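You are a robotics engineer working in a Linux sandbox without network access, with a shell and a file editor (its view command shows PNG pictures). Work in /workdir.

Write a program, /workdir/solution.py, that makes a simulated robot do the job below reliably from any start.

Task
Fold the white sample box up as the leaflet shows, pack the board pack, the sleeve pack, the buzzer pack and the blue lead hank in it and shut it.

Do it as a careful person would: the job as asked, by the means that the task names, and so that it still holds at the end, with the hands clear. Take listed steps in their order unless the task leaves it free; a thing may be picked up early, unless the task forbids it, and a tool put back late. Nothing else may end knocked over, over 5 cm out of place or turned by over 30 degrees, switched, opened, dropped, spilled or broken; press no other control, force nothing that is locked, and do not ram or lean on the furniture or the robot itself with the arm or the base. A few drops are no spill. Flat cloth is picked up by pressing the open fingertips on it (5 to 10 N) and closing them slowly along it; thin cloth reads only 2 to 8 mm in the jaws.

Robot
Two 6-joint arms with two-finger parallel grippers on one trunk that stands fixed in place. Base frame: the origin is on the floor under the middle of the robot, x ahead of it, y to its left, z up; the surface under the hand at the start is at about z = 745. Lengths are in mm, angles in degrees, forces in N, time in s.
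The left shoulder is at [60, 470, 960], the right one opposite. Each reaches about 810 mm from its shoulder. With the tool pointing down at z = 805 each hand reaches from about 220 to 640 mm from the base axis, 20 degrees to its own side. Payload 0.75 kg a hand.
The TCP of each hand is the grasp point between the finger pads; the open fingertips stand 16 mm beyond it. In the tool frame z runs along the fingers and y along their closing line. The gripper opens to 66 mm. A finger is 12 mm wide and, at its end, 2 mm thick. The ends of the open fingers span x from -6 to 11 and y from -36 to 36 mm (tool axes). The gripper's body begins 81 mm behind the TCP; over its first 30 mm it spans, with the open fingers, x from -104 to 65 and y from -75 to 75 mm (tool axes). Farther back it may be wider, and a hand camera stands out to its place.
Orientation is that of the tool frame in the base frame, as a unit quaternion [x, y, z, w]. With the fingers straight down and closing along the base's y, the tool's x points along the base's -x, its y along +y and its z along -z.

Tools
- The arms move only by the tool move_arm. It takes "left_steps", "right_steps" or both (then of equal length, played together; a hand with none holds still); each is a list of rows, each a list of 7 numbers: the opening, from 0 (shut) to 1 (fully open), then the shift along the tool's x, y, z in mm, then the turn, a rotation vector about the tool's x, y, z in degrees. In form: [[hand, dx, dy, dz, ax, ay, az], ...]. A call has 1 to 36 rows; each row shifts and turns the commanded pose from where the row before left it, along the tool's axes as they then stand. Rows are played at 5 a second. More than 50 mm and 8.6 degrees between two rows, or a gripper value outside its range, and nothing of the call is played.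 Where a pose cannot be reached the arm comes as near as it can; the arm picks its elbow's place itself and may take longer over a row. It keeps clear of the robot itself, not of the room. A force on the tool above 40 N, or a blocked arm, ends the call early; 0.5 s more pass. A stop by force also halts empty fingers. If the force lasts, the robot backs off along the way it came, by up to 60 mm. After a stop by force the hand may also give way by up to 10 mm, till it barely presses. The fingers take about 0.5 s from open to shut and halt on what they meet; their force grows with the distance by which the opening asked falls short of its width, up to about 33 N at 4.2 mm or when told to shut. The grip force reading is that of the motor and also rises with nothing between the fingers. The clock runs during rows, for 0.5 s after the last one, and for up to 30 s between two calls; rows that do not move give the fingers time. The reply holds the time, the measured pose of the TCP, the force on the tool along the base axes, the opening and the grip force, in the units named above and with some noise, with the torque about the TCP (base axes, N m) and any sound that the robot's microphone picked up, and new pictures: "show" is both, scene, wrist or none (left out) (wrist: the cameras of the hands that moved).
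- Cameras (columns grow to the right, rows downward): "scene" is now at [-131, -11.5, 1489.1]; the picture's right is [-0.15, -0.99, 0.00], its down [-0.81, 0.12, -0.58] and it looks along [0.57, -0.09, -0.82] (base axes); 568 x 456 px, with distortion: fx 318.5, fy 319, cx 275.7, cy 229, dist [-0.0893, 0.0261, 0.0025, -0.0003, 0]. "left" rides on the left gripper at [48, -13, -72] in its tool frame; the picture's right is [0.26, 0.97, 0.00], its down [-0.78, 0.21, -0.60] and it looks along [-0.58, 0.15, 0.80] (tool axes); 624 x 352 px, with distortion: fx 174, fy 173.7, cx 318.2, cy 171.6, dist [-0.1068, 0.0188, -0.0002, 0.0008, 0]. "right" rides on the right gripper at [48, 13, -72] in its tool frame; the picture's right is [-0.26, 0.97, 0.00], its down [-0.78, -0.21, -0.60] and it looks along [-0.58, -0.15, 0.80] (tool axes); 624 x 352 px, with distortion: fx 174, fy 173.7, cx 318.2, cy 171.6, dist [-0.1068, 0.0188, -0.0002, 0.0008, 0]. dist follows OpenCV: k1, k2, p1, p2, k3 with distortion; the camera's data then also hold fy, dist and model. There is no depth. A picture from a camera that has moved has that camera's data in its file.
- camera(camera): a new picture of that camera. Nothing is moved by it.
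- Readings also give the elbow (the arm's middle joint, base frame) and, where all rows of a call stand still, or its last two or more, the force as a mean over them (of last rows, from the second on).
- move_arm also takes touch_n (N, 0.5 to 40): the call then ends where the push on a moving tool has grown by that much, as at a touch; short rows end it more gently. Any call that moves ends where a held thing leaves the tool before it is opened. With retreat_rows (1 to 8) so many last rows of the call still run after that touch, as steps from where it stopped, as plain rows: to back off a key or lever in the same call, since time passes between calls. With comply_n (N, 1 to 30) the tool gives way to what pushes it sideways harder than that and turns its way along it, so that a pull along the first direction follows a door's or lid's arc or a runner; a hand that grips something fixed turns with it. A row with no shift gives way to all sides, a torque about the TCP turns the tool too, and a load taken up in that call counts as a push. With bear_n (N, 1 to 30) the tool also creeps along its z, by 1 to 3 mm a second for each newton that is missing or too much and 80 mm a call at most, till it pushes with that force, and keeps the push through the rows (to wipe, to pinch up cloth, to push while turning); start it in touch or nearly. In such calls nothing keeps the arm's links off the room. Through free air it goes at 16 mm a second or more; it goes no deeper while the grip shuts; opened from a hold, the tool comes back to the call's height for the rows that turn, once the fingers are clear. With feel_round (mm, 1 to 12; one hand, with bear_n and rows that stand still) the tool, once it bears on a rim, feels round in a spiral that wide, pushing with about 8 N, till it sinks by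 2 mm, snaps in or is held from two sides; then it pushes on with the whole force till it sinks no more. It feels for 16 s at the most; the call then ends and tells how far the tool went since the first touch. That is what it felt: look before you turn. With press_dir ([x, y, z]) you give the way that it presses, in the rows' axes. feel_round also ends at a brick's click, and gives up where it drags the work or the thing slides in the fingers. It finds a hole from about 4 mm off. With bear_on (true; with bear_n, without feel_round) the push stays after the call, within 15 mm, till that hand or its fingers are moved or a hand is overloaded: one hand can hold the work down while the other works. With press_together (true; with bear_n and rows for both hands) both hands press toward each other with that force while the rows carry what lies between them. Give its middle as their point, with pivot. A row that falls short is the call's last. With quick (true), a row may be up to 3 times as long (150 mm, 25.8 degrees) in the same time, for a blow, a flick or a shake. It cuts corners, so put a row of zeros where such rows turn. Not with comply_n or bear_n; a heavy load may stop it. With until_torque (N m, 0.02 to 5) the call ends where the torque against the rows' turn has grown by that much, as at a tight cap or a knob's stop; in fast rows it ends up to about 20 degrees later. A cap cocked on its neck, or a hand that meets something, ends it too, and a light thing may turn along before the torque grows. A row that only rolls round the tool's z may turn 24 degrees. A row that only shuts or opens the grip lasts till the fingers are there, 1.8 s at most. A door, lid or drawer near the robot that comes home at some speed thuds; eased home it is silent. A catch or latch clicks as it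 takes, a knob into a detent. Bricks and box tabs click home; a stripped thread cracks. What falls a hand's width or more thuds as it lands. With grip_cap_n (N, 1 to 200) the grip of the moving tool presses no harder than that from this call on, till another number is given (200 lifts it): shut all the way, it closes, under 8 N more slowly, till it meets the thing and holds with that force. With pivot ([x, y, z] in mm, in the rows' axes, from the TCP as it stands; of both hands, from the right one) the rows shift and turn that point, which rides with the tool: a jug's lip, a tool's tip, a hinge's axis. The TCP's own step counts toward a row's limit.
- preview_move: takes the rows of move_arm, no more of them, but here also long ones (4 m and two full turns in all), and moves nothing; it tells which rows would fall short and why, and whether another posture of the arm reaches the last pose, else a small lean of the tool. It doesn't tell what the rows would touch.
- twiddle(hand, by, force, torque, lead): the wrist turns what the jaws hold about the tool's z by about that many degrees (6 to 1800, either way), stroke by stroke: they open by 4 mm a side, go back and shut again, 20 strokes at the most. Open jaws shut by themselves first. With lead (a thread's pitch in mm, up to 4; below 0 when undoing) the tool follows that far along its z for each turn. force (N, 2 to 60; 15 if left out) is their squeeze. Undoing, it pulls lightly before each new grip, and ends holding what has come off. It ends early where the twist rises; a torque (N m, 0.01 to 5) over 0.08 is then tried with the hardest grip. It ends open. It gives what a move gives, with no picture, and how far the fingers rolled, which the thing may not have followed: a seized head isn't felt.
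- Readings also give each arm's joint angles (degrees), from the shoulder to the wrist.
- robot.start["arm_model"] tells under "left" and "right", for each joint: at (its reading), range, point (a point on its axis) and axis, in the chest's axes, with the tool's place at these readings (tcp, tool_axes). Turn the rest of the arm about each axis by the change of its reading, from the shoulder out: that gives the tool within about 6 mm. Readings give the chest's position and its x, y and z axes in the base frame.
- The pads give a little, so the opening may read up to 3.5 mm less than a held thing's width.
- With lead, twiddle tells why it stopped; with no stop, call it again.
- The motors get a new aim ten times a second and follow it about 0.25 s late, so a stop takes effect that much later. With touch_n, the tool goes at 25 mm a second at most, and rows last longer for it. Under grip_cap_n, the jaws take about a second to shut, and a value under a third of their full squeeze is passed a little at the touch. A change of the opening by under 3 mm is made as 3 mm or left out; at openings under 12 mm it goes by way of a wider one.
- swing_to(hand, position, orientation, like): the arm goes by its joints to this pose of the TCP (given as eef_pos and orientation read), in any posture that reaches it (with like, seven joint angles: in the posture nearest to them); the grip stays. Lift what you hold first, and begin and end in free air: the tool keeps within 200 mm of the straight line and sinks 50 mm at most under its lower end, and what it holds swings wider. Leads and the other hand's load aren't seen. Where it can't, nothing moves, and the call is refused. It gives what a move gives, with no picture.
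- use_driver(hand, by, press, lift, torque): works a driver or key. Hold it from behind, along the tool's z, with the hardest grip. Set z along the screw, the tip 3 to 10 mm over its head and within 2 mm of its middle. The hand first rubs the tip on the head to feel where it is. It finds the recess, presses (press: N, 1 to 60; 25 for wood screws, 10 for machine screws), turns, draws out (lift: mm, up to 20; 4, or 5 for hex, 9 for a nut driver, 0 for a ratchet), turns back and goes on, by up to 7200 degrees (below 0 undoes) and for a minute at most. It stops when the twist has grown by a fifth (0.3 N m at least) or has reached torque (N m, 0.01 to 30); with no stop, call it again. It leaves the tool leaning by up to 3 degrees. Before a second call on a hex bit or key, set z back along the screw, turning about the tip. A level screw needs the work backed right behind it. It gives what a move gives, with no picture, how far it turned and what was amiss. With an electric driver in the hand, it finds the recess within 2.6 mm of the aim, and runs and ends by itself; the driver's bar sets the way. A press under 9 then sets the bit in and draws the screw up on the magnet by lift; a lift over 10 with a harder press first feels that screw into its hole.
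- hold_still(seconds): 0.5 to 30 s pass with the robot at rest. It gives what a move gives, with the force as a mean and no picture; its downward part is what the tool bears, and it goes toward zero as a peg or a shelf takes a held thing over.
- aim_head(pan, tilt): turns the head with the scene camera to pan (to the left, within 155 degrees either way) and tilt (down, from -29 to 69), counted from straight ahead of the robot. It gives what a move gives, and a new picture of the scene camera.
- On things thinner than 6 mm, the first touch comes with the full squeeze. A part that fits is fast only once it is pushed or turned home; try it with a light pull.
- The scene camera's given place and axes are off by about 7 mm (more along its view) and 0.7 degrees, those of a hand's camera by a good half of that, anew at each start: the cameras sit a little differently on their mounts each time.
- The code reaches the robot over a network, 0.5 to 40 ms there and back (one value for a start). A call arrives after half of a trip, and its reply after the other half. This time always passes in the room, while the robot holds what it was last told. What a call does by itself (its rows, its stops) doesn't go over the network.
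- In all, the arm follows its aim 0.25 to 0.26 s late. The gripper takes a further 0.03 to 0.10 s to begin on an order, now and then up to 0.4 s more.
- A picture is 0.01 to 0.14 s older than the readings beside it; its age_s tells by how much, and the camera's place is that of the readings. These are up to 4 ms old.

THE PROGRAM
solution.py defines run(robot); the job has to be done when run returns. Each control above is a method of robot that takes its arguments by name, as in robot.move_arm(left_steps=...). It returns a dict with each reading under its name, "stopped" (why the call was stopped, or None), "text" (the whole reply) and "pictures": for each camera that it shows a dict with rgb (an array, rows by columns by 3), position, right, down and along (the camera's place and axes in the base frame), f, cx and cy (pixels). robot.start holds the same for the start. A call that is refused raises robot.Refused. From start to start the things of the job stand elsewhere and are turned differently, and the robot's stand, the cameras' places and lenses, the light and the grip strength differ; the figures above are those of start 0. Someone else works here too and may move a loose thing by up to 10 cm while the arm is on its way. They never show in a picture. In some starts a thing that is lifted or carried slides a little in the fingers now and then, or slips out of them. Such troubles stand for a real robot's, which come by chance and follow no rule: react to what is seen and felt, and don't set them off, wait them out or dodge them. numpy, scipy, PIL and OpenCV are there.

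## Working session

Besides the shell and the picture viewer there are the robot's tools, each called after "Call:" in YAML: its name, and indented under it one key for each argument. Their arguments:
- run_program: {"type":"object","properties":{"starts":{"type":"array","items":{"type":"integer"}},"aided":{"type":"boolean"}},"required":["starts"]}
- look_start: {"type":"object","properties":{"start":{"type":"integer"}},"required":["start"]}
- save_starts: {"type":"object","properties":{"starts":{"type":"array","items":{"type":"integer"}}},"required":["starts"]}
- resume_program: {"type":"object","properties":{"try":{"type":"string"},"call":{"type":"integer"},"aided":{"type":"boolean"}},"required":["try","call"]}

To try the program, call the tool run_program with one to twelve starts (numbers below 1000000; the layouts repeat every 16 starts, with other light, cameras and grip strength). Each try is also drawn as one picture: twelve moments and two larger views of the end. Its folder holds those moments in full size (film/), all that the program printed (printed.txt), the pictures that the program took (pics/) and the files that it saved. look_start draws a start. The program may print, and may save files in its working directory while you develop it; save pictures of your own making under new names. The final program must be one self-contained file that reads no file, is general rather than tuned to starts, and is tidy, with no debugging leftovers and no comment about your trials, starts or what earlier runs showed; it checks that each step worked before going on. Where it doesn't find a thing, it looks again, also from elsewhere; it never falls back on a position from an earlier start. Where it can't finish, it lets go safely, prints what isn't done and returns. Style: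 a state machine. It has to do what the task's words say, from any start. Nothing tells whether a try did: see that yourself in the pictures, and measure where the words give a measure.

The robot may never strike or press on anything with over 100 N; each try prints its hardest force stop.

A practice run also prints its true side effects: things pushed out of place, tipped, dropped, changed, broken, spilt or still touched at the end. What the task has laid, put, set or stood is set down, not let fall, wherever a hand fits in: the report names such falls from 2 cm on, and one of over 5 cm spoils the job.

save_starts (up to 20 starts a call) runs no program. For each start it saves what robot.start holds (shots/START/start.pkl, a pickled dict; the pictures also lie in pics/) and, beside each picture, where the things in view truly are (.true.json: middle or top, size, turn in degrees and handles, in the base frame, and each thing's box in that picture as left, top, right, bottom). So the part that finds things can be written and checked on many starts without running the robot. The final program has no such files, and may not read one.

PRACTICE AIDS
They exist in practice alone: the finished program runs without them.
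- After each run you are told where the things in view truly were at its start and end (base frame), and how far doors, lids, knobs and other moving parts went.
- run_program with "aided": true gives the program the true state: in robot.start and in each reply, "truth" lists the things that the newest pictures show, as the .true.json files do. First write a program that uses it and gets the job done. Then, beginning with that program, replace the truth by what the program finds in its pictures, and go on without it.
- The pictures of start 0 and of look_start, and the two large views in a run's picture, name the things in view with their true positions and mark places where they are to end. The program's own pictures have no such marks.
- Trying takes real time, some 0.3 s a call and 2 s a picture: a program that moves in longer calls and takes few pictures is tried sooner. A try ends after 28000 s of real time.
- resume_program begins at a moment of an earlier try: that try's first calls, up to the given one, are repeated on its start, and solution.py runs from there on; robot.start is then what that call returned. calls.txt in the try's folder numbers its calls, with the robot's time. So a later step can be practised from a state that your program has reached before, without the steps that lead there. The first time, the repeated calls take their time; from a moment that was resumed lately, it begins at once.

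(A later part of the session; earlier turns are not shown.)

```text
truly, parts that move: white sample box left side turns from 90 (shut) to 0 (open) degrees: 0 at the start, 0 to 153.5 on the way, 90.2 at the end; white sample box left front ear turns from 90 (shut) to 0 (open) degrees: -0 at the start, -53.8 to 142.3 on the way, 89.6 at the end; white sample box front wall turns from 90 (shut) to 0 (open) degrees: -0 at the start, -1.7 to 90.5 on the way, 89.4 at the end; white sample box wall top turns from 90 (shut) to 0 (open) degrees: -0 at the start, -0.2 to 91 on the way, 90.7 at the end; white sample box left back ear turns from 90 (shut) to 0 (open) degrees: 0 at the start, -53.8 to 142.8 on the way, 86.8 at the end; white sample box inner wall turns from 90 (shut) to 0 (open) degrees: -0 at the start, -0.1 to 111.8 on the way, 88.5 at the end; white sample box back wall turns from 90 (shut) to 0 (open) degrees: -0 at the start, -1.2 to 90.5 on the way, 44 at the end; white sample box right side turns from 90 (shut) to 0 (open) degrees: -0 at the start, -0 to 152.5 on the way, 89.9 at the end
shut: a move ended early: stopped in row 7 (right hand): the held thing left the tool; the commanded pose is now the measured one

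start 880015: the program ran to its end; ended at 834 s after 325 calls; force stops 0; side effects: none; picture: runs/111_start880015/film.png
truly, at the start (base frame, mm): white sample box middle [452.0, 113.0, 746.0], turned 4.0 degrees; board pack middle [316.0, -329.0, 755.0], turned 122.0 degrees; white sample box inside top [452.0, 114.0, 748.0], turned 4.0 degrees; sleeve pack middle [332.0, -136.0, 754.0], turned 131.0 degrees; buzzer pack middle [436.0, -151.0, 754.0], turned -129.0 degrees; blue lead hank middle [548.0, -141.0, 755.0], turned 2.0 degrees; white sample box left front ear middle [347.0, 1.0, 746.0], turned to -0.0 degrees (shut 90.0, open 0.0); white sample box left side middle [340.0, 106.0, 746.0], turned to 0.0 degrees (shut 90.0, open 0.0); white sample box front wall middle [459.0, 8.0, 746.0], turned to -0.0 degrees (shut 90.0, open 0.0); white sample box left back ear middle [334.0, 210.0, 746.0], turned to 0.0 degrees (shut 90.0, open 0.0); white sample box wall top middle [461.0, -21.0, 746.0], turned to -0.0 degrees (shut 90.0, open 0.0); white sample box inner wall middle [463.0, -49.0, 746.0], turned to -0.0 degrees (shut 90.0, open 0.0); white sample box back wall middle [446.0, 217.0, 746.0], turned to -0.0 degrees (shut 90.0, open 0.0); white sample box left lid wing middle [338.0, 313.0, 746.0], turned to 0.0 degrees (shut 90.0, open 0.0); white sample box right front ear middle [571.0, 15.0, 746.0], turned to -0.0 degrees (shut 90.0, open 0.0); white sample box right side middle [564.0, 120.0, 746.0], turned to 0.0 degrees (shut 90.0, open 0.0)
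truly, at the end (base frame, mm): white sample box middle [375.0, -21.0, 746.0], turned 0.0 degrees; board pack middle [408.0, 9.0, 758.0], turned 180.0 degrees; white sample box inside top [375.0, -20.0, 748.0], turned 0.0 degrees; sleeve pack middle [339.0, 9.0, 757.0], turned 180.0 degrees; buzzer pack middle [418.0, -44.0, 757.0], turned -180.0 degrees; blue lead hank middle [346.0, -47.0, 758.0], turned 1.0 degrees; white sample box wall top middle [375.0, -97.0, 798.0], turned to 89.7 degrees (shut 90.0, open 0.0); white sample box left front ear middle [318.0, -97.0, 772.0], turned to 89.6 degrees (shut 90.0, open 0.0); white sample box front wall middle [375.0, -101.0, 772.0], turned to 89.4 degrees (shut 90.0, open 0.0); white sample box inner wall middle [375.0, -93.0, 772.0], turned to 89.5 degrees (shut 90.0, open 0.0); white sample box left back ear middle [318.0, 55.0, 772.0], turned to 89.4 degrees (shut 90.0, open 0.0); white sample box back wall middle [376.0, 59.0, 772.0], turned to 87.7 degrees (shut 90.0, open 0.0)
truly, parts that move: white sample box left front ear turns from 90 (shut) to 0 (open) degrees: -0 at the start, -59.5 to 142.9 on the way, 89.6 at the end; white sample box left side turns from 90 (shut) to 0 (open) degrees: 0 at the start, 0 to 154.9 on the way, 89.6 at the end; white sample box front wall turns from 90 (shut) to 0 (open) degrees: -0 at the start, -2.7 to 90.4 on the way, 89.4 at the end; white sample box left back ear turns from 90 (shut) to 0 (open) degrees: 0 at the start, -59.5 to 144.1 on the way, 89.4 at the end; white sample box wall top turns from 90 (shut) to 0 (open) degrees: -0 at the start, -0.2 to 90 on the way, 89.7 at the end; white sample box inner wall turns from 90 (shut) to 0 (open) degrees: -0 at the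 start, -0 to 110.6 on the way, 89.5 at the end; white sample box back wall turns from 90 (shut) to 0 (open) degrees: -0 at the start, -0.6 to 90.5 on the way, 87.7 at the end; white sample box left lid wing turns from 90 (shut) to 0 (open) degrees: 0 at the start, -0.5 to 154.9 on the way, 91.4 at the end

start 890011: the program ran to its end; ended at 836 s after 323 calls; force stops 0; side effects: none; picture: runs/111_start890011/film.png
truly, at the start (base frame, mm): white sample box middle [311.0, 161.0, 746.0], turned -6.0 degrees; board pack middle [300.0, -140.0, 755.0], turned -152.0 degrees; white sample box inside top [311.0, 163.0, 748.0], turned -6.0 degrees; sleeve pack middle [296.0, -253.0, 754.0], turned -88.0 degrees; buzzer pack middle [500.0, -18.0, 754.0], turned 178.0 degrees; blue lead hank middle [473.0, -139.0, 755.0], turned -177.0 degrees; white sample box right side middle [422.0, 149.0, 746.0], turned to -0.0 degrees (shut 90.0, open 0.0); white sample box right back ear middle [433.0, 253.0, 746.0], turned to 0.0 degrees (shut 90.0, open 0.0); white sample box back wall middle [322.0, 265.0, 746.0], turned to -0.0 degrees (shut 90.0, open 0.0); white sample box right front ear middle [411.0, 45.0, 746.0], turned to -0.0 degrees (shut 90.0, open 0.0); white sample box front wall middle [300.0, 57.0, 746.0], turned to -0.0 degrees (shut 90.0, open 0.0); white sample box left side middle [199.0, 173.0, 746.0], turned to -0.0 degrees (shut 90.0, open 0.0); white sample box right lid wing middle [434.0, 357.0, 746.0], turned to 0.0 degrees (shut 90.0, open 0.0); white sample box lid middle [332.0, 364.0, 746.0], turned to 0.0 degrees (shut 90.0, open 0.0); white sample box wall top middle [297.0, 28.0, 746.0], turned to -0.0 degrees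 (shut 90.0, open 0.0); white sample box left back ear middle [211.0, 277.0, 746.0], turned to 0.0 degrees (shut 90.0, open 0.0)
truly, at the end (base frame, mm): white sample box middle [372.0, -27.0, 746.0], turned -2.0 degrees; board pack middle [404.0, 3.0, 758.0], turned 178.0 degrees; white sample box inside top [372.0, -26.0, 748.0], turned -2.0 degrees; sleeve pack middle [335.0, 5.0, 757.0], turned -3.0 degrees; buzzer pack middle [411.0, -52.0, 757.0], turned 177.0 degrees; blue lead hank middle [337.0, -52.0, 758.0], turned 178.0 degrees; white sample box wall top middle [369.0, -103.0, 798.0], turned to 87.8 degrees (shut 90.0, open 0.0); white sample box left front ear middle [311.0, -101.0, 772.0], turned to 89.6 degrees (shut 90.0, open 0.0); white sample box front wall middle [369.0, -107.0, 772.0], turned to 89.4 degrees (shut 90.0, open 0.0); white sample box inner wall middle [369.0, -100.0, 773.0], turned to 91.4 degrees (shut 90.0, open 0.0); white sample box left back ear middle [317.0, 51.0, 772.0], turned to 89.5 degrees (shut 90.0, open 0.0); white sample box back wall middle [375.0, 53.0, 772.0], turned to 87.7 degrees (shut 90.0, open 0.0)
truly, parts that move: white sample box right side turns from 90 (shut) to 0 (open) degrees: -0 at the start, -0 to 149.2 on the way, 89.7 at the end; white sample box right back ear turns from 90 (shut) to 0 (open) degrees: 0 at the start, -38.7 to 147.4 on the way, 89.5 at the end; white sample box back wall turns from 90 (shut) to 0 (open) degrees: -0 at the start, -1.2 to 90.5 on the way, 87.7 at the end; white sample box right front ear turns from 90 (shut) to 0 (open) degrees: -0 at the start, -38.8 to 147.4 on the way, 89.6 at the end; white sample box front wall turns from 90 (shut) to 0 (open) degrees: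 -0 at the start, -2.7 to 90.5 on the way, 89.4 at the end; white sample box left side turns from 90 (shut) to 0 (open) degrees: -0 at the start, -0 to 153 on the way, 89.7 at the end; white sample box right lid wing turns from 90 (shut) to 0 (open) degrees: 0 at the start, 0 to 154.6 on the way, 92.4 at the end; white sample box lid turns from 90 (shut) to 0 (open) degrees: 0 at the start, -1.3 to 94.6 on the way, 94.6 at the end

start 900012: the program ran to its end; ended at 825 s after 314 calls; force stops 0; side effects: none; picture: runs/111_start900012/film.png
truly, at the start (base frame, mm): white sample box middle [400.0, 238.0, 746.0], turned -30.0 degrees; board pack middle [374.0, -273.0, 755.0], turned -55.0 degrees; white sample box inside top [401.0, 239.0, 748.0], turned -30.0 degrees; sleeve pack middle [303.0, -136.0, 754.0], turned 107.0 degrees; buzzer pack middle [630.0, -167.0, 754.0], turned 74.0 degrees; blue lead hank middle [383.0, -21.0, 755.0], turned 103.0 degrees; white sample box front wall middle [347.0, 147.0, 746.0], turned to -0.0 degrees (shut 90.0, open 0.0); white sample box wall top middle [332.0, 122.0, 746.0], turned to -0.0 degrees (shut 90.0, open 0.0); white sample box left side middle [303.0, 294.0, 746.0], turned to -0.0 degrees (shut 90.0, open 0.0); white sample box inner wall middle [318.0, 98.0, 746.0], turned to -0.0 degrees (shut 90.0, open 0.0); white sample box left front ear middle [250.0, 204.0, 746.0], turned to -0.0 degrees (shut 90.0, open 0.0); white sample box right side middle [497.0, 181.0, 746.0], turned to 0.0 degrees (shut 90.0, open 0.0); white sample box right front ear middle [444.0, 90.0, 746.0], turned to -0.0 degrees (shut 90.0, open 0.0); white sample box back wall middle [453.0, 328.0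, 746.0], turned to -0.0 degrees (shut 90.0, open 0.0); white sample box left back ear middle [356.0, 384.0, 746.0], turned to 0.0 degrees (shut 90.0, open 0.0); white sample box right back ear middle [550.0, 271.0, 746.0], turned to 0.0 degrees (shut 90.0, open 0.0)
truly, at the end (base frame, mm): white sample box middle [377.0, -24.0, 746.0], turned -1.0 degrees; board pack middle [412.0, 12.0, 758.0], turned -1.0 degrees; white sample box inside top [377.0, -22.0, 748.0], turned -1.0 degrees; sleeve pack middle [342.0, 7.0, 757.0], turned 179.0 degrees; buzzer pack middle [414.0, -44.0, 757.0], turned -2.0 degrees; blue lead hank middle [343.0, -47.0, 758.0], turned 180.0 degrees; white sample box wall top middle [376.0, -100.0, 797.0], turned to 91.0 degrees (shut 90.0, open 0.0); white sample box left front ear middle [319.0, -99.0, 772.0], turned to 89.6 degrees (shut 90.0, open 0.0); white sample box front wall middle [376.0, -103.0, 772.0], turned to 89.4 degrees (shut 90.0, open 0.0); white sample box inner wall middle [376.0, -96.0, 772.0], turned to 88.2 degrees (shut 90.0, open 0.0); white sample box left back ear middle [320.0, 53.0, 772.0], turned to 89.5 degrees (shut 90.0, open 0.0); white sample box back wall middle [378.0, 56.0, 772.0], turned to 87.7 degrees (shut 90.0, open 0.0)
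truly, parts that move: white sample box front wall turns from 90 (shut) to 0 (open) degrees: -0 at the start, -1.2 to 90 on the way, 89.4 at the end; white sample box wall top turns from 90 (shut) to 0 (open) degrees: -0 at the start, -0.2 to 91.3 on the way, 91 at the end; white sample box left side turns from 90 (shut) to 0 (open) degrees: -0 at the start, -0 to 153.8 on the way, 89.7 at the end; white sample box inner wall turns from 90 (shut) to 0 (open) degrees: -0 at the start, -0 to 111.3 on the way, 88.2 at the end; white sample box left front ear turns from 90 (shut) to 0 (open) degrees: -0 at the start, -55.6 to 143.2 on the way, 89.6 at the end; white sample box right side turns from 90 (shut) to 0 (open) degrees: 0 at the start, 0 to 149.3 on the way, 89.7 at the end; white sample box right front ear turns from 90 (shut) to 0 (open) degrees: -0 at the start, -39.2 to 146.9 on the way, 89.6 at the end; white sample box back wall turns from 90 (shut) to 0 (open) degrees: -0 at the start, -0.5 to 90.5 on the way, 87.7 at the end

start 910013: the program ran to its end; ended at 880 s after 345 calls; force stops 0; side effects: none; picture: runs/111_start910013/film.png
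truly, at the start (base frame, mm): white sample box middle [486.0, 340.0, 746.0], turned 13.0 degrees; board pack middle [460.0, -228.0, 755.0], turned 62.0 degrees; white sample box inside top [486.0, 341.0, 748.0], turned 13.0 degrees; sleeve pack middle [437.0, 85.0, 754.0], turned 168.0 degrees; buzzer pack middle [609.0, -79.0, 754.0], turned 88.0 degrees; blue lead hank middle [470.0, -88.0, 755.0], turned -127.0 degrees; white sample box left front ear middle [401.0, 212.0, 746.0], turned to -0.0 degrees (shut 90.0, open 0.0); white sample box left side middle [377.0, 314.0, 746.0], turned to 0.0 degrees (shut 90.0, open 0.0); white sample box wall top middle [517.0, 210.0, 746.0], turned to -0.0 degrees (shut 90.0, open 0.0); white sample box front wall middle [510.0, 238.0, 746.0], turned to -0.0 degrees (shut 90.0, open 0.0); white sample box inner wall middle [523.0, 182.0, 746.0], turned to -0.0 degrees (shut 90.0, open 0.0); white sample box left back ear middle [353.0, 416.0, 746.0], turned to 0.0 degrees (shut 90.0, open 0.0); white sample box back wall middle [462.0, 442.0, 746.0], turned to -0.0 degrees (shut 90.0, open 0.0); white sample box right front ear middle [619.0, 263.0, 746.0], turned to -0.0 degrees (shut 90.0, open 0.0)
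truly, at the end (base frame, mm): white sample box middle [407.0, -29.0, 746.0], turned -1.0 degrees; board pack middle [437.0, 1.0, 758.0], turned -1.0 degrees; white sample box inside top [407.0, -28.0, 748.0], turned -1.0 degrees; sleeve pack middle [370.0, 1.0, 757.0], turned 178.0 degrees; buzzer pack middle [444.0, -57.0, 757.0], turned -1.0 degrees; blue lead hank middle [375.0, -56.0, 758.0], turned 180.0 degrees; white sample box wall top middle [405.0, -105.0, 798.0], turned to 89.9 degrees (shut 90.0, open 0.0); white sample box left front ear middle [348.0, -104.0, 772.0], turned to 89.6 degrees (shut 90.0, open 0.0); white sample box front wall middle [405.0, -109.0, 772.0], turned to 89.4 degrees (shut 90.0, open 0.0); white sample box inner wall middle [405.0, -101.0, 772.0], turned to 89.3 degrees (shut 90.0, open 0.0); white sample box left back ear middle [351.0, 48.0, 772.0], turned to 89.5 degrees (shut 90.0, open 0.0); white sample box back wall middle [409.0, 51.0, 772.0], turned to 87.6 degrees (shut 90.0, open 0.0)
truly, parts that move: white sample box left front ear turns from 90 (shut) to 0 (open) degrees: -0 at the start, -47.6 to 142.6 on the way, 89.6 at the end; white sample box left side turns from 90 (shut) to 0 (open) degrees: 0 at the start, 0 to 153.2 on the way, 89.7 at the end; white sample box wall top turns from 90 (shut) to 0 (open) degrees: -0 at the start, -0.2 to 90.2 on the way, 89.9 at the end; white sample box front wall turns from 90 (shut) to 0 (open) degrees: -0 at the start, -2.6 to 90.5 on the way, 89.4 at the end; white sample box inner wall turns from 90 (shut) to 0 (open) degrees: -0 at the start, -0 to 109.8 on the way, 89.3 at the end; white sample box left back ear turns from 90 (shut) to 0 (open) degrees: 0 at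 the start, -48 to 144.7 on the way, 89.5 at the end; white sample box back wall turns from 90 (shut) to 0 (open) degrees: -0 at the start, -1.3 to 90.5 on the way, 87.6 at the end; white sample box right front ear turns from 90 (shut) to 0 (open) degrees: -0 at the start, -46.7 to 147.4 on the way, 89.6 at the end

start 920015: the program ran to its end; ended at 839 s after 325 calls; force stops 0; side effects: none; picture: runs/111_start920015/film.png
truly, at the start (base frame, mm): white sample box middle [452.0, 112.0, 746.0], turned 4.0 degrees; board pack middle [315.0, -329.0, 755.0], turned 121.0 degrees; white sample box inside top [452.0, 114.0, 748.0], turned 4.0 degrees; sleeve pack middle [332.0, -136.0, 754.0], turned 131.0 degrees; buzzer pack middle [436.0, -151.0, 754.0], turned -129.0 degrees; blue lead hank middle [548.0, -141.0, 755.0], turned 2.0 degrees; white sample box left side middle [340.0, 105.0, 746.0], turned to 0.0 degrees (shut 90.0, open 0.0); white sample box left front ear middle [347.0, 1.0, 746.0], turned to -0.0 degrees (shut 90.0, open 0.0); white sample box left back ear middle [334.0, 209.0, 746.0], turned to 0.0 degrees (shut 90.0, open 0.0); white sample box front wall middle [459.0, 8.0, 746.0], turned to -0.0 degrees (shut 90.0, open 0.0); white sample box wall top middle [461.0, -21.0, 746.0], turned to -0.0 degrees (shut 90.0, open 0.0); white sample box back wall middle [446.0, 217.0, 746.0], turned to -0.0 degrees (shut 90.0, open 0.0); white sample box inner wall middle [462.0, -49.0, 746.0], turned to -0.0 degrees (shut 90.0, open 0.0); white sample box left lid wing middle [338.0, 313.0, 746.0], turned to 0.0 degrees (shut 90.0, open 0.0); white sample box lid middle [439.0, 316.0, 746.0], turned to 0.0 degrees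 (shut 90.0, open 0.0); white sample box right side middle [564.0, 120.0, 746.0], turned to 0.0 degrees (shut 90.0, open 0.0)
truly, at the end (base frame, mm): white sample box middle [376.0, -21.0, 746.0], turned -1.0 degrees; board pack middle [408.0, 9.0, 758.0], turned 180.0 degrees; white sample box inside top [376.0, -19.0, 748.0], turned -1.0 degrees; sleeve pack middle [339.0, 9.0, 757.0], turned 179.0 degrees; buzzer pack middle [414.0, -47.0, 757.0], turned 179.0 degrees; blue lead hank middle [346.0, -45.0, 758.0], turned 0.0 degrees; white sample box wall top middle [375.0, -97.0, 798.0], turned to 89.7 degrees (shut 90.0, open 0.0); white sample box left front ear middle [317.0, -96.0, 772.0], turned to 89.6 degrees (shut 90.0, open 0.0); white sample box front wall middle [375.0, -100.0, 772.0], turned to 89.4 degrees (shut 90.0, open 0.0); white sample box inner wall middle [375.0, -93.0, 772.0], turned to 89.5 degrees (shut 90.0, open 0.0); white sample box left back ear middle [319.0, 56.0, 772.0], turned to 89.5 degrees (shut 90.0, open 0.0); white sample box back wall middle [377.0, 59.0, 772.0], turned to 87.7 degrees (shut 90.0, open 0.0)
truly, parts that move: white sample box left side turns from 90 (shut) to 0 (open) degrees: 0 at the start, 0 to 153.8 on the way, 89.6 at the end; white sample box left front ear turns from 90 (shut) to 0 (open) degrees: -0 at the start, -55.9 to 141 on the way, 89.6 at the end; white sample box left back ear turns from 90 (shut) to 0 (open) degrees: 0 at the start, -55.9 to 143.8 on the way, 89.5 at the end; white sample box front wall turns from 90 (shut) to 0 (open) degrees: -0 at the start, -4.1 to 90.2 on the way, 89.4 at the end; white sample box wall top turns from 90 (shut) to 0 (open) degrees: -0 at the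 start, -0.2 to 89.9 on the way, 89.7 at the end; white sample box back wall turns from 90 (shut) to 0 (open) degrees: -0 at the start, -0.7 to 90.5 on the way, 87.7 at the end; white sample box inner wall turns from 90 (shut) to 0 (open) degrees: -0 at the start, -0.1 to 111 on the way, 89.5 at the end; white sample box left lid wing turns from 90 (shut) to 0 (open) degrees: 0 at the start, 0 to 158.2 on the way, 92.1 at the end

start 930014: the program ran to its end; ended at 810 s after 310 calls; force stops 0; side effects: none; picture: runs/111_start930014/film.png
truly, at the start (base frame, mm): white sample box middle [408.0, 213.0, 746.0], turned 19.0 degrees; board pack middle [346.0, -65.0, 755.0], turned 40.0 degrees; white sample box inside top [407.0, 214.0, 748.0], turned 19.0 degrees; sleeve pack middle [315.0, -219.0, 754.0], turned 60.0 degrees; buzzer pack middle [470.0, -30.0, 754.0], turned -132.0 degrees; blue lead hank middle [409.0, -230.0, 755.0], turned -105.0 degrees; white sample box left front ear middle [336.0, 77.0, 746.0], turned to -0.0 degrees (shut 90.0, open 0.0); white sample box left side middle [301.0, 176.0, 746.0], turned to -0.0 degrees (shut 90.0, open 0.0); white sample box inner wall middle [460.0, 59.0, 746.0], turned to -0.0 degrees (shut 90.0, open 0.0); white sample box wall top middle [451.0, 86.0, 746.0], turned to -0.0 degrees (shut 90.0, open 0.0); white sample box front wall middle [441.0, 113.0, 746.0], turned to -0.0 degrees (shut 90.0, open 0.0); white sample box left back ear middle [268.0, 275.0, 746.0], turned to 0.0 degrees (shut 90.0, open 0.0); white sample box back wall middle [374.0, 312.0, 746.0], turned to -0.0 degrees (shut 90.0, open 0.0); white sample box right front ear middle [548.0, 149.0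, 746.0], turned to -0.0 degrees (shut 90.0, open 0.0); white sample box left lid wing middle [244.0, 376.0, 746.0], turned to 0.0 degrees (shut 90.0, open 0.0); white sample box right side middle [514.0, 249.0, 746.0], turned to -0.0 degrees (shut 90.0, open 0.0)
truly, at the end (base frame, mm): white sample box middle [376.0, -23.0, 746.0], turned -1.0 degrees; board pack middle [409.0, 9.0, 758.0], turned 0.0 degrees; white sample box inside top [376.0, -21.0, 748.0], turned -1.0 degrees; sleeve pack middle [336.0, 9.0, 757.0], turned 1.0 degrees; buzzer pack middle [411.0, -47.0, 757.0], turned 179.0 degrees; blue lead hank middle [340.0, -46.0, 758.0], turned 179.0 degrees; white sample box wall top middle [375.0, -99.0, 798.0], turned to 90.4 degrees (shut 90.0, open 0.0); white sample box left front ear middle [318.0, -98.0, 772.0], turned to 89.6 degrees (shut 90.0, open 0.0); white sample box front wall middle [375.0, -102.0, 772.0], turned to 89.4 degrees (shut 90.0, open 0.0); white sample box inner wall middle [375.0, -95.0, 772.0], turned to 88.8 degrees (shut 90.0, open 0.0); white sample box left back ear middle [319.0, 54.0, 772.0], turned to 89.5 degrees (shut 90.0, open 0.0); white sample box back wall middle [377.0, 57.0, 772.0], turned to 87.7 degrees (shut 90.0, open 0.0); leaflet middle [678.0, 288.0, 878.0], turned -80.0 degrees
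truly, parts that move: white sample box left front ear turns from 90 (shut) to 0 (open) degrees: -0 at the start, -54.2 to 141 on the way, 89.6 at the end; white sample box left side turns from 90 (shut) to 0 (open) degrees: -0 at the start, -0 to 153.4 on the way, 89.6 at the end; white sample box inner wall turns from 90 (shut) to 0 (open) degrees: -0 at the start, -0 to 109.8 on the way, 88.8 at the end; white sample box wall top turns from 90 (shut) to 0 (open) degrees: -0 at the start, -0.2 to 90.7 on the way, 90.4 at the end; white sample box front wall turns from 90 (shut) to 0 (open) degrees: -0 at the start, -2.8 to 90.5 on the way, 89.4 at the end; white sample box left back ear turns from 90 (shut) to 0 (open) degrees: 0 at the start, -54.2 to 143.1 on the way, 89.5 at the end; white sample box back wall turns from 90 (shut) to 0 (open) degrees: -0 at the start, -0.8 to 90.5 on the way, 87.7 at the end; white sample box right front ear turns from 90 (shut) to 0 (open) degrees: -0 at the start, -47.9 to 148.6 on the way, 89.6 at the end

start 940002: the program ran to its end; ended at 311 s after 152 calls; force stops 0; side effects: none; picture: runs/111_start940002/film.png
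truly, at the start (base frame, mm): white sample box middle [463.0, 227.0, 746.0], turned 8.0 degrees; board pack middle [607.0, -44.0, 755.0], turned -72.0 degrees; white sample box inside top [463.0, 229.0, 748.0], turned 8.0 degrees; sleeve pack middle [318.0, -6.0, 754.0], turned -167.0 degrees; buzzer pack middle [394.0, -221.0, 754.0], turned 146.0 degrees; blue lead hank middle [426.0, -139.0, 755.0], turned -144.0 degrees; white sample box left side middle [352.0, 211.0, 746.0], turned to 0.0 degrees (shut 90.0, open 0.0); white sample box left front ear middle [366.0, 107.0, 746.0], turned to -0.0 degrees (shut 90.0, open 0.0); white sample box left back ear middle [338.0, 315.0, 746.0], turned to 0.0 degrees (shut 90.0, open 0.0); white sample box front wall middle [477.0, 123.0, 746.0], turned to -0.0 degrees (shut 90.0, open 0.0); white sample box wall top middle [481.0, 94.0, 746.0], turned to -0.0 degrees (shut 90.0, open 0.0); white sample box inner wall middle [485.0, 66.0, 746.0], turned to -0.0 degrees (shut 90.0, open 0.0); white sample box back wall middle [448.0, 331.0, 746.0], turned to -0.0 degrees (shut 90.0, open 0.0); white sample box left lid wing middle [334.0, 418.0, 746.0], turned to 0.0 degrees (shut 90.0, open 0.0); white sample box right side middle [574.0, 242.0, 746.0], turned to 0.0 degrees (shut 90.0, open 0.0); white sample box right front ear middle [588.0, 138.0, 746.0], turned to -0.0 degrees (shut 90.0, open 0.0)
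truly, at the end (base frame, mm): white sample box middle [463.0, 227.0, 746.0], turned 8.0 degrees; board pack middle [607.0, -44.0, 755.0], turned -72.0 degrees; white sample box inside top [463.0, 229.0, 748.0], turned 8.0 degrees; sleeve pack middle [318.0, -6.0, 754.0], turned -167.0 degrees; buzzer pack middle [394.0, -221.0, 754.0], turned 146.0 degrees; blue lead hank middle [426.0, -139.0, 755.0], turned -144.0 degrees; white sample box left lid wing middle [334.0, 418.0, 746.0], turned to 0.0 degrees (shut 90.0, open 0.0); white sample box left back ear middle [338.0, 315.0, 746.0], turned to 0.0 degrees (shut 90.0, open 0.0); white sample box lid middle [435.0, 429.0, 746.0], turned to 0.0 degrees (shut 90.0, open 0.0); white sample box lid flap middle [422.0, 523.0, 746.0], turned to 0.0 degrees (shut 90.0, open 0.0); white sample box back wall middle [448.0, 331.0, 746.0], turned to -0.0 degrees (shut 90.0, open 0.0); white sample box left side middle [352.0, 211.0, 746.0], turned to 0.0 degrees (shut 90.0, open 0.0); white sample box right lid wing middle [535.0, 446.0, 746.0], turned to 0.0 degrees (shut 90.0, open 0.0); white sample box right back ear middle [559.0, 346.0, 746.0], turned to 0.0 degrees (shut 90.0, open 0.0); white sample box left front ear middle [366.0, 107.0, 746.0], turned to -0.0 degrees (shut 90.0, open 0.0); white sample box right side middle [574.0, 242.0, 746.0], turned to 0.0 degrees (shut 90.0, open 0.0)
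truly, parts that move: white sample box left side turns from 90 (shut) to 0 (open) degrees: 0 at the start, 0 to 0 on the way, 0 at the end; white sample box left front ear turns from 90 (shut) to 0 (open) degrees: -0 at the start, -0 to -0 on the way, -0 at the end; white sample box left back ear turns from 90 (shut) to 0 (open) degrees: 0 at the start, 0 to 0 on the way, 0 at the end; white sample box front wall turns from 90 (shut) to 0 (open) degrees: -0 at the start, -0 to -0 on the way, -0 at the end; white sample box wall top turns from 90 (shut) to 0 (open) degrees: -0 at the start, -0 to -0 on the way, -0 at the end; white sample box inner wall turns from 90 (shut) to 0 (open) degrees: -0 at the start, -0 to -0 on the way, -0 at the end; white sample box back wall turns from 90 (shut) to 0 (open) degrees: -0 at the start, -0 to -0 on the way, -0 at the end; white sample box left lid wing turns from 90 (shut) to 0 (open) degrees: 0 at the start, 0 to 0 on the way, 0 at the end
calibrate: the left camera does not show the blank
calibrate: the left camera does not show the blank
calibrate: the left camera does not show the blank
calibrate: the left camera does not show the blank
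calibrate: the left camera does not show the blank
calibrate: the left camera does not show the blank
calibrate: the left camera does not show the blank
calibrate: the left camera does not show the blank
Not done: finding the box, making room, sides up, ears in, front wall up, inner wall into its slots, back wall up, wings in, flap in, inner wall pressed home, packing, lid shut

start 950004: the program ran to its end; ended at 899 s after 363 calls; force stops 0; side effects: none; picture: runs/111_start950004/film.png
truly, at the start (base frame, mm): white sample box middle [375.0, 219.0, 746.0], turned 20.0 degrees; board pack middle [312.0, -40.0, 755.0], turned 61.0 degrees; white sample box inside top [375.0, 220.0, 748.0], turned 20.0 degrees; sleeve pack middle [549.0, -122.0, 754.0], turned 86.0 degrees; buzzer pack middle [477.0, -52.0, 754.0], turned -164.0 degrees; blue lead hank middle [338.0, -173.0, 755.0], turned -64.0 degrees; white sample box left front ear middle [307.0, 81.0, 746.0], turned to -0.0 degrees (shut 90.0, open 0.0); white sample box left side middle [270.0, 180.0, 746.0], turned to 0.0 degrees (shut 90.0, open 0.0); white sample box front wall middle [412.0, 121.0, 746.0], turned to -0.0 degrees (shut 90.0, open 0.0); white sample box wall top middle [422.0, 94.0, 746.0], turned to -0.0 degrees (shut 90.0, open 0.0); white sample box inner wall middle [432.0, 67.0, 746.0], turned to -0.0 degrees (shut 90.0, open 0.0); white sample box left back ear middle [234.0, 277.0, 746.0], turned to 0.0 degrees (shut 90.0, open 0.0); white sample box back wall middle [339.0, 317.0, 746.0], turned to -0.0 degrees (shut 90.0, open 0.0); white sample box right front ear middle [517.0, 160.0, 746.0], turned to -0.0 degrees (shut 90.0, open 0.0);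 white sample box right side middle [480.0, 258.0, 746.0], turned to -0.0 degrees (shut 90.0, open 0.0); white sample box right back ear middle [444.0, 356.0, 746.0], turned to 0.0 degrees (shut 90.0, open 0.0)
truly, at the end (base frame, mm): white sample box middle [371.0, -19.0, 746.0], turned 0.0 degrees; board pack middle [406.0, 14.0, 758.0], turned -1.0 degrees; white sample box inside top [371.0, -18.0, 748.0], turned 0.0 degrees; sleeve pack middle [336.0, 12.0, 757.0], turned 0.0 degrees; buzzer pack middle [410.0, -46.0, 757.0], turned -179.0 degrees; blue lead hank middle [338.0, -45.0, 758.0], turned 0.0 degrees; white sample box wall top middle [371.0, -96.0, 798.0], turned to 89.7 degrees (shut 90.0, open 0.0); white sample box left front ear middle [314.0, -95.0, 772.0], turned to 89.6 degrees (shut 90.0, open 0.0); white sample box front wall middle [371.0, -99.0, 772.0], turned to 89.4 degrees (shut 90.0, open 0.0); white sample box inner wall middle [371.0, -92.0, 772.0], turned to 89.5 degrees (shut 90.0, open 0.0); white sample box left back ear middle [313.0, 57.0, 772.0], turned to 89.5 degrees (shut 90.0, open 0.0); white sample box back wall middle [371.0, 61.0, 772.0], turned to 87.7 degrees (shut 90.0, open 0.0); white sample box right back ear middle [429.0, 56.0, 772.0], turned to 89.5 degrees (shut 90.0, open 0.0)
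truly, parts that move: white sample box left front ear turns from 90 (shut) to 0 (open) degrees: -0 at the start, -60.2 to 143.9 on the way, 89.6 at the end; white sample box left side turns from 90 (shut) to 0 (open) degrees: 0 at the start, 0 to 155.2 on the way, 89.8 at the end; white sample box front wall turns from 90 (shut) to 0 (open) degrees: -0 at the start, -1.4 to 90.4 on the way, 89.4 at the end; white sample box wall top turns from 90 (shut) to 0 (open) degrees: -0 at the start, -0.2 to 90 on the way, 89.7 at the end; white sample box inner wall turns from 90 (shut) to 0 (open) degrees: -0 at the start, -0 to 111.5 on the way, 89.5 at the end; white sample box left back ear turns from 90 (shut) to 0 (open) degrees: 0 at the start, -60.1 to 146.2 on the way, 89.5 at the end; white sample box back wall turns from 90 (shut) to 0 (open) degrees: -0 at the start, -0.8 to 90.5 on the way, 87.7 at the end; white sample box right front ear turns from 90 (shut) to 0 (open) degrees: -0 at the start, -59.4 to 147 on the way, 89.6 at the end

start 960003: the program ran to its end; ended at 837 s after 333 calls; force stops 0; side effects: none; picture: runs/111_start960003/film.png
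truly, at the start (base frame, mm): white sample box middle [496.0, 202.0, 746.0], turned -4.0 degrees; board pack middle [576.0, -38.0, 755.0], turned -151.0 degrees; white sample box inside top [496.0, 203.0, 748.0], turned -4.0 degrees; sleeve pack middle [391.0, -178.0, 754.0], turned 65.0 degrees; buzzer pack middle [554.0, -271.0, 754.0], turned 6.0 degrees; blue lead hank middle [474.0, -107.0, 755.0], turned 128.0 degrees; white sample box left side middle [384.0, 210.0, 746.0], turned to -0.0 degrees (shut 90.0, open 0.0); white sample box left front ear middle [377.0, 105.0, 746.0], turned to -0.0 degrees (shut 90.0, open 0.0); white sample box front wall middle [488.0, 97.0, 746.0], turned to -0.0 degrees (shut 90.0, open 0.0); white sample box left back ear middle [392.0, 314.0, 746.0], turned to 0.0 degrees (shut 90.0, open 0.0); white sample box wall top middle [486.0, 68.0, 746.0], turned to -0.0 degrees (shut 90.0, open 0.0); white sample box inner wall middle [484.0, 40.0, 746.0], turned to -0.0 degrees (shut 90.0, open 0.0); white sample box back wall middle [503.0, 306.0, 746.0], turned to -0.0 degrees (shut 90.0, open 0.0); white sample box right side middle [608.0, 194.0, 746.0], turned to -0.0 degrees (shut 90.0, open 0.0); white sample box right front ear middle [600.0, 89.0, 746.0], turned to -0.0 degrees (shut 90.0, open 0.0); white sample box left lid wing middle [409.0, 416.0, 746.0], turned to 0.0 degrees (shut 90.0, open 0.0)
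truly, at the end (base frame, mm): white sample box middle [390.0, -24.0, 746.0], turned -2.0 degrees; board pack middle [425.0, 8.0, 758.0], turned 178.0 degrees; white sample box inside top [390.0, -22.0, 748.0], turned -2.0 degrees; sleeve pack middle [356.0, 10.0, 757.0], turned -2.0 degrees; buzzer pack middle [429.0, -49.0, 757.0], turned 0.0 degrees; blue lead hank middle [357.0, -49.0, 758.0], turned 178.0 degrees; white sample box wall top middle [387.0, -100.0, 798.0], turned to 90.1 degrees (shut 90.0, open 0.0); white sample box left front ear middle [330.0, -97.0, 772.0], turned to 89.6 degrees (shut 90.0, open 0.0); white sample box front wall middle [387.0, -103.0, 772.0], turned to 89.4 degrees (shut 90.0, open 0.0); white sample box inner wall middle [387.0, -96.0, 772.0], turned to 89.1 degrees (shut 90.0, open 0.0); white sample box left back ear middle [336.0, 55.0, 772.0], turned to 89.5 degrees (shut 90.0, open 0.0); white sample box back wall middle [394.0, 56.0, 772.0], turned to 87.7 degrees (shut 90.0, open 0.0)
truly, parts that move: white sample box left side turns from 90 (shut) to 0 (open) degrees: -0 at the start, -0 to 154.2 on the way, 89.9 at the end; white sample box left front ear turns from 90 (shut) to 0 (open) degrees: -0 at the start, -57 to 142.4 on the way, 89.6 at the end; white sample box front wall turns from 90 (shut) to 0 (open) degrees: -0 at the start, -2.8 to 90.1 on the way, 89.4 at the end; white sample box left back ear turns from 90 (shut) to 0 (open) degrees: 0 at the start, -57 to 145.2 on the way, 89.5 at the end; white sample box wall top turns from 90 (shut) to 0 (open) degrees: -0 at the start, -0.2 to 90.3 on the way, 90.1 at the end; white sample box inner wall turns from 90 (shut) to 0 (open) degrees: -0 at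 the start, -0 to 111.2 on the way, 89.1 at the end; white sample box back wall turns from 90 (shut) to 0 (open) degrees: -0 at the start, -0.8 to 90.5 on the way, 87.7 at the end; white sample box right side turns from 90 (shut) to 0 (open) degrees: -0 at the start, -0 to 151.4 on the way, 89.8 at the end
```

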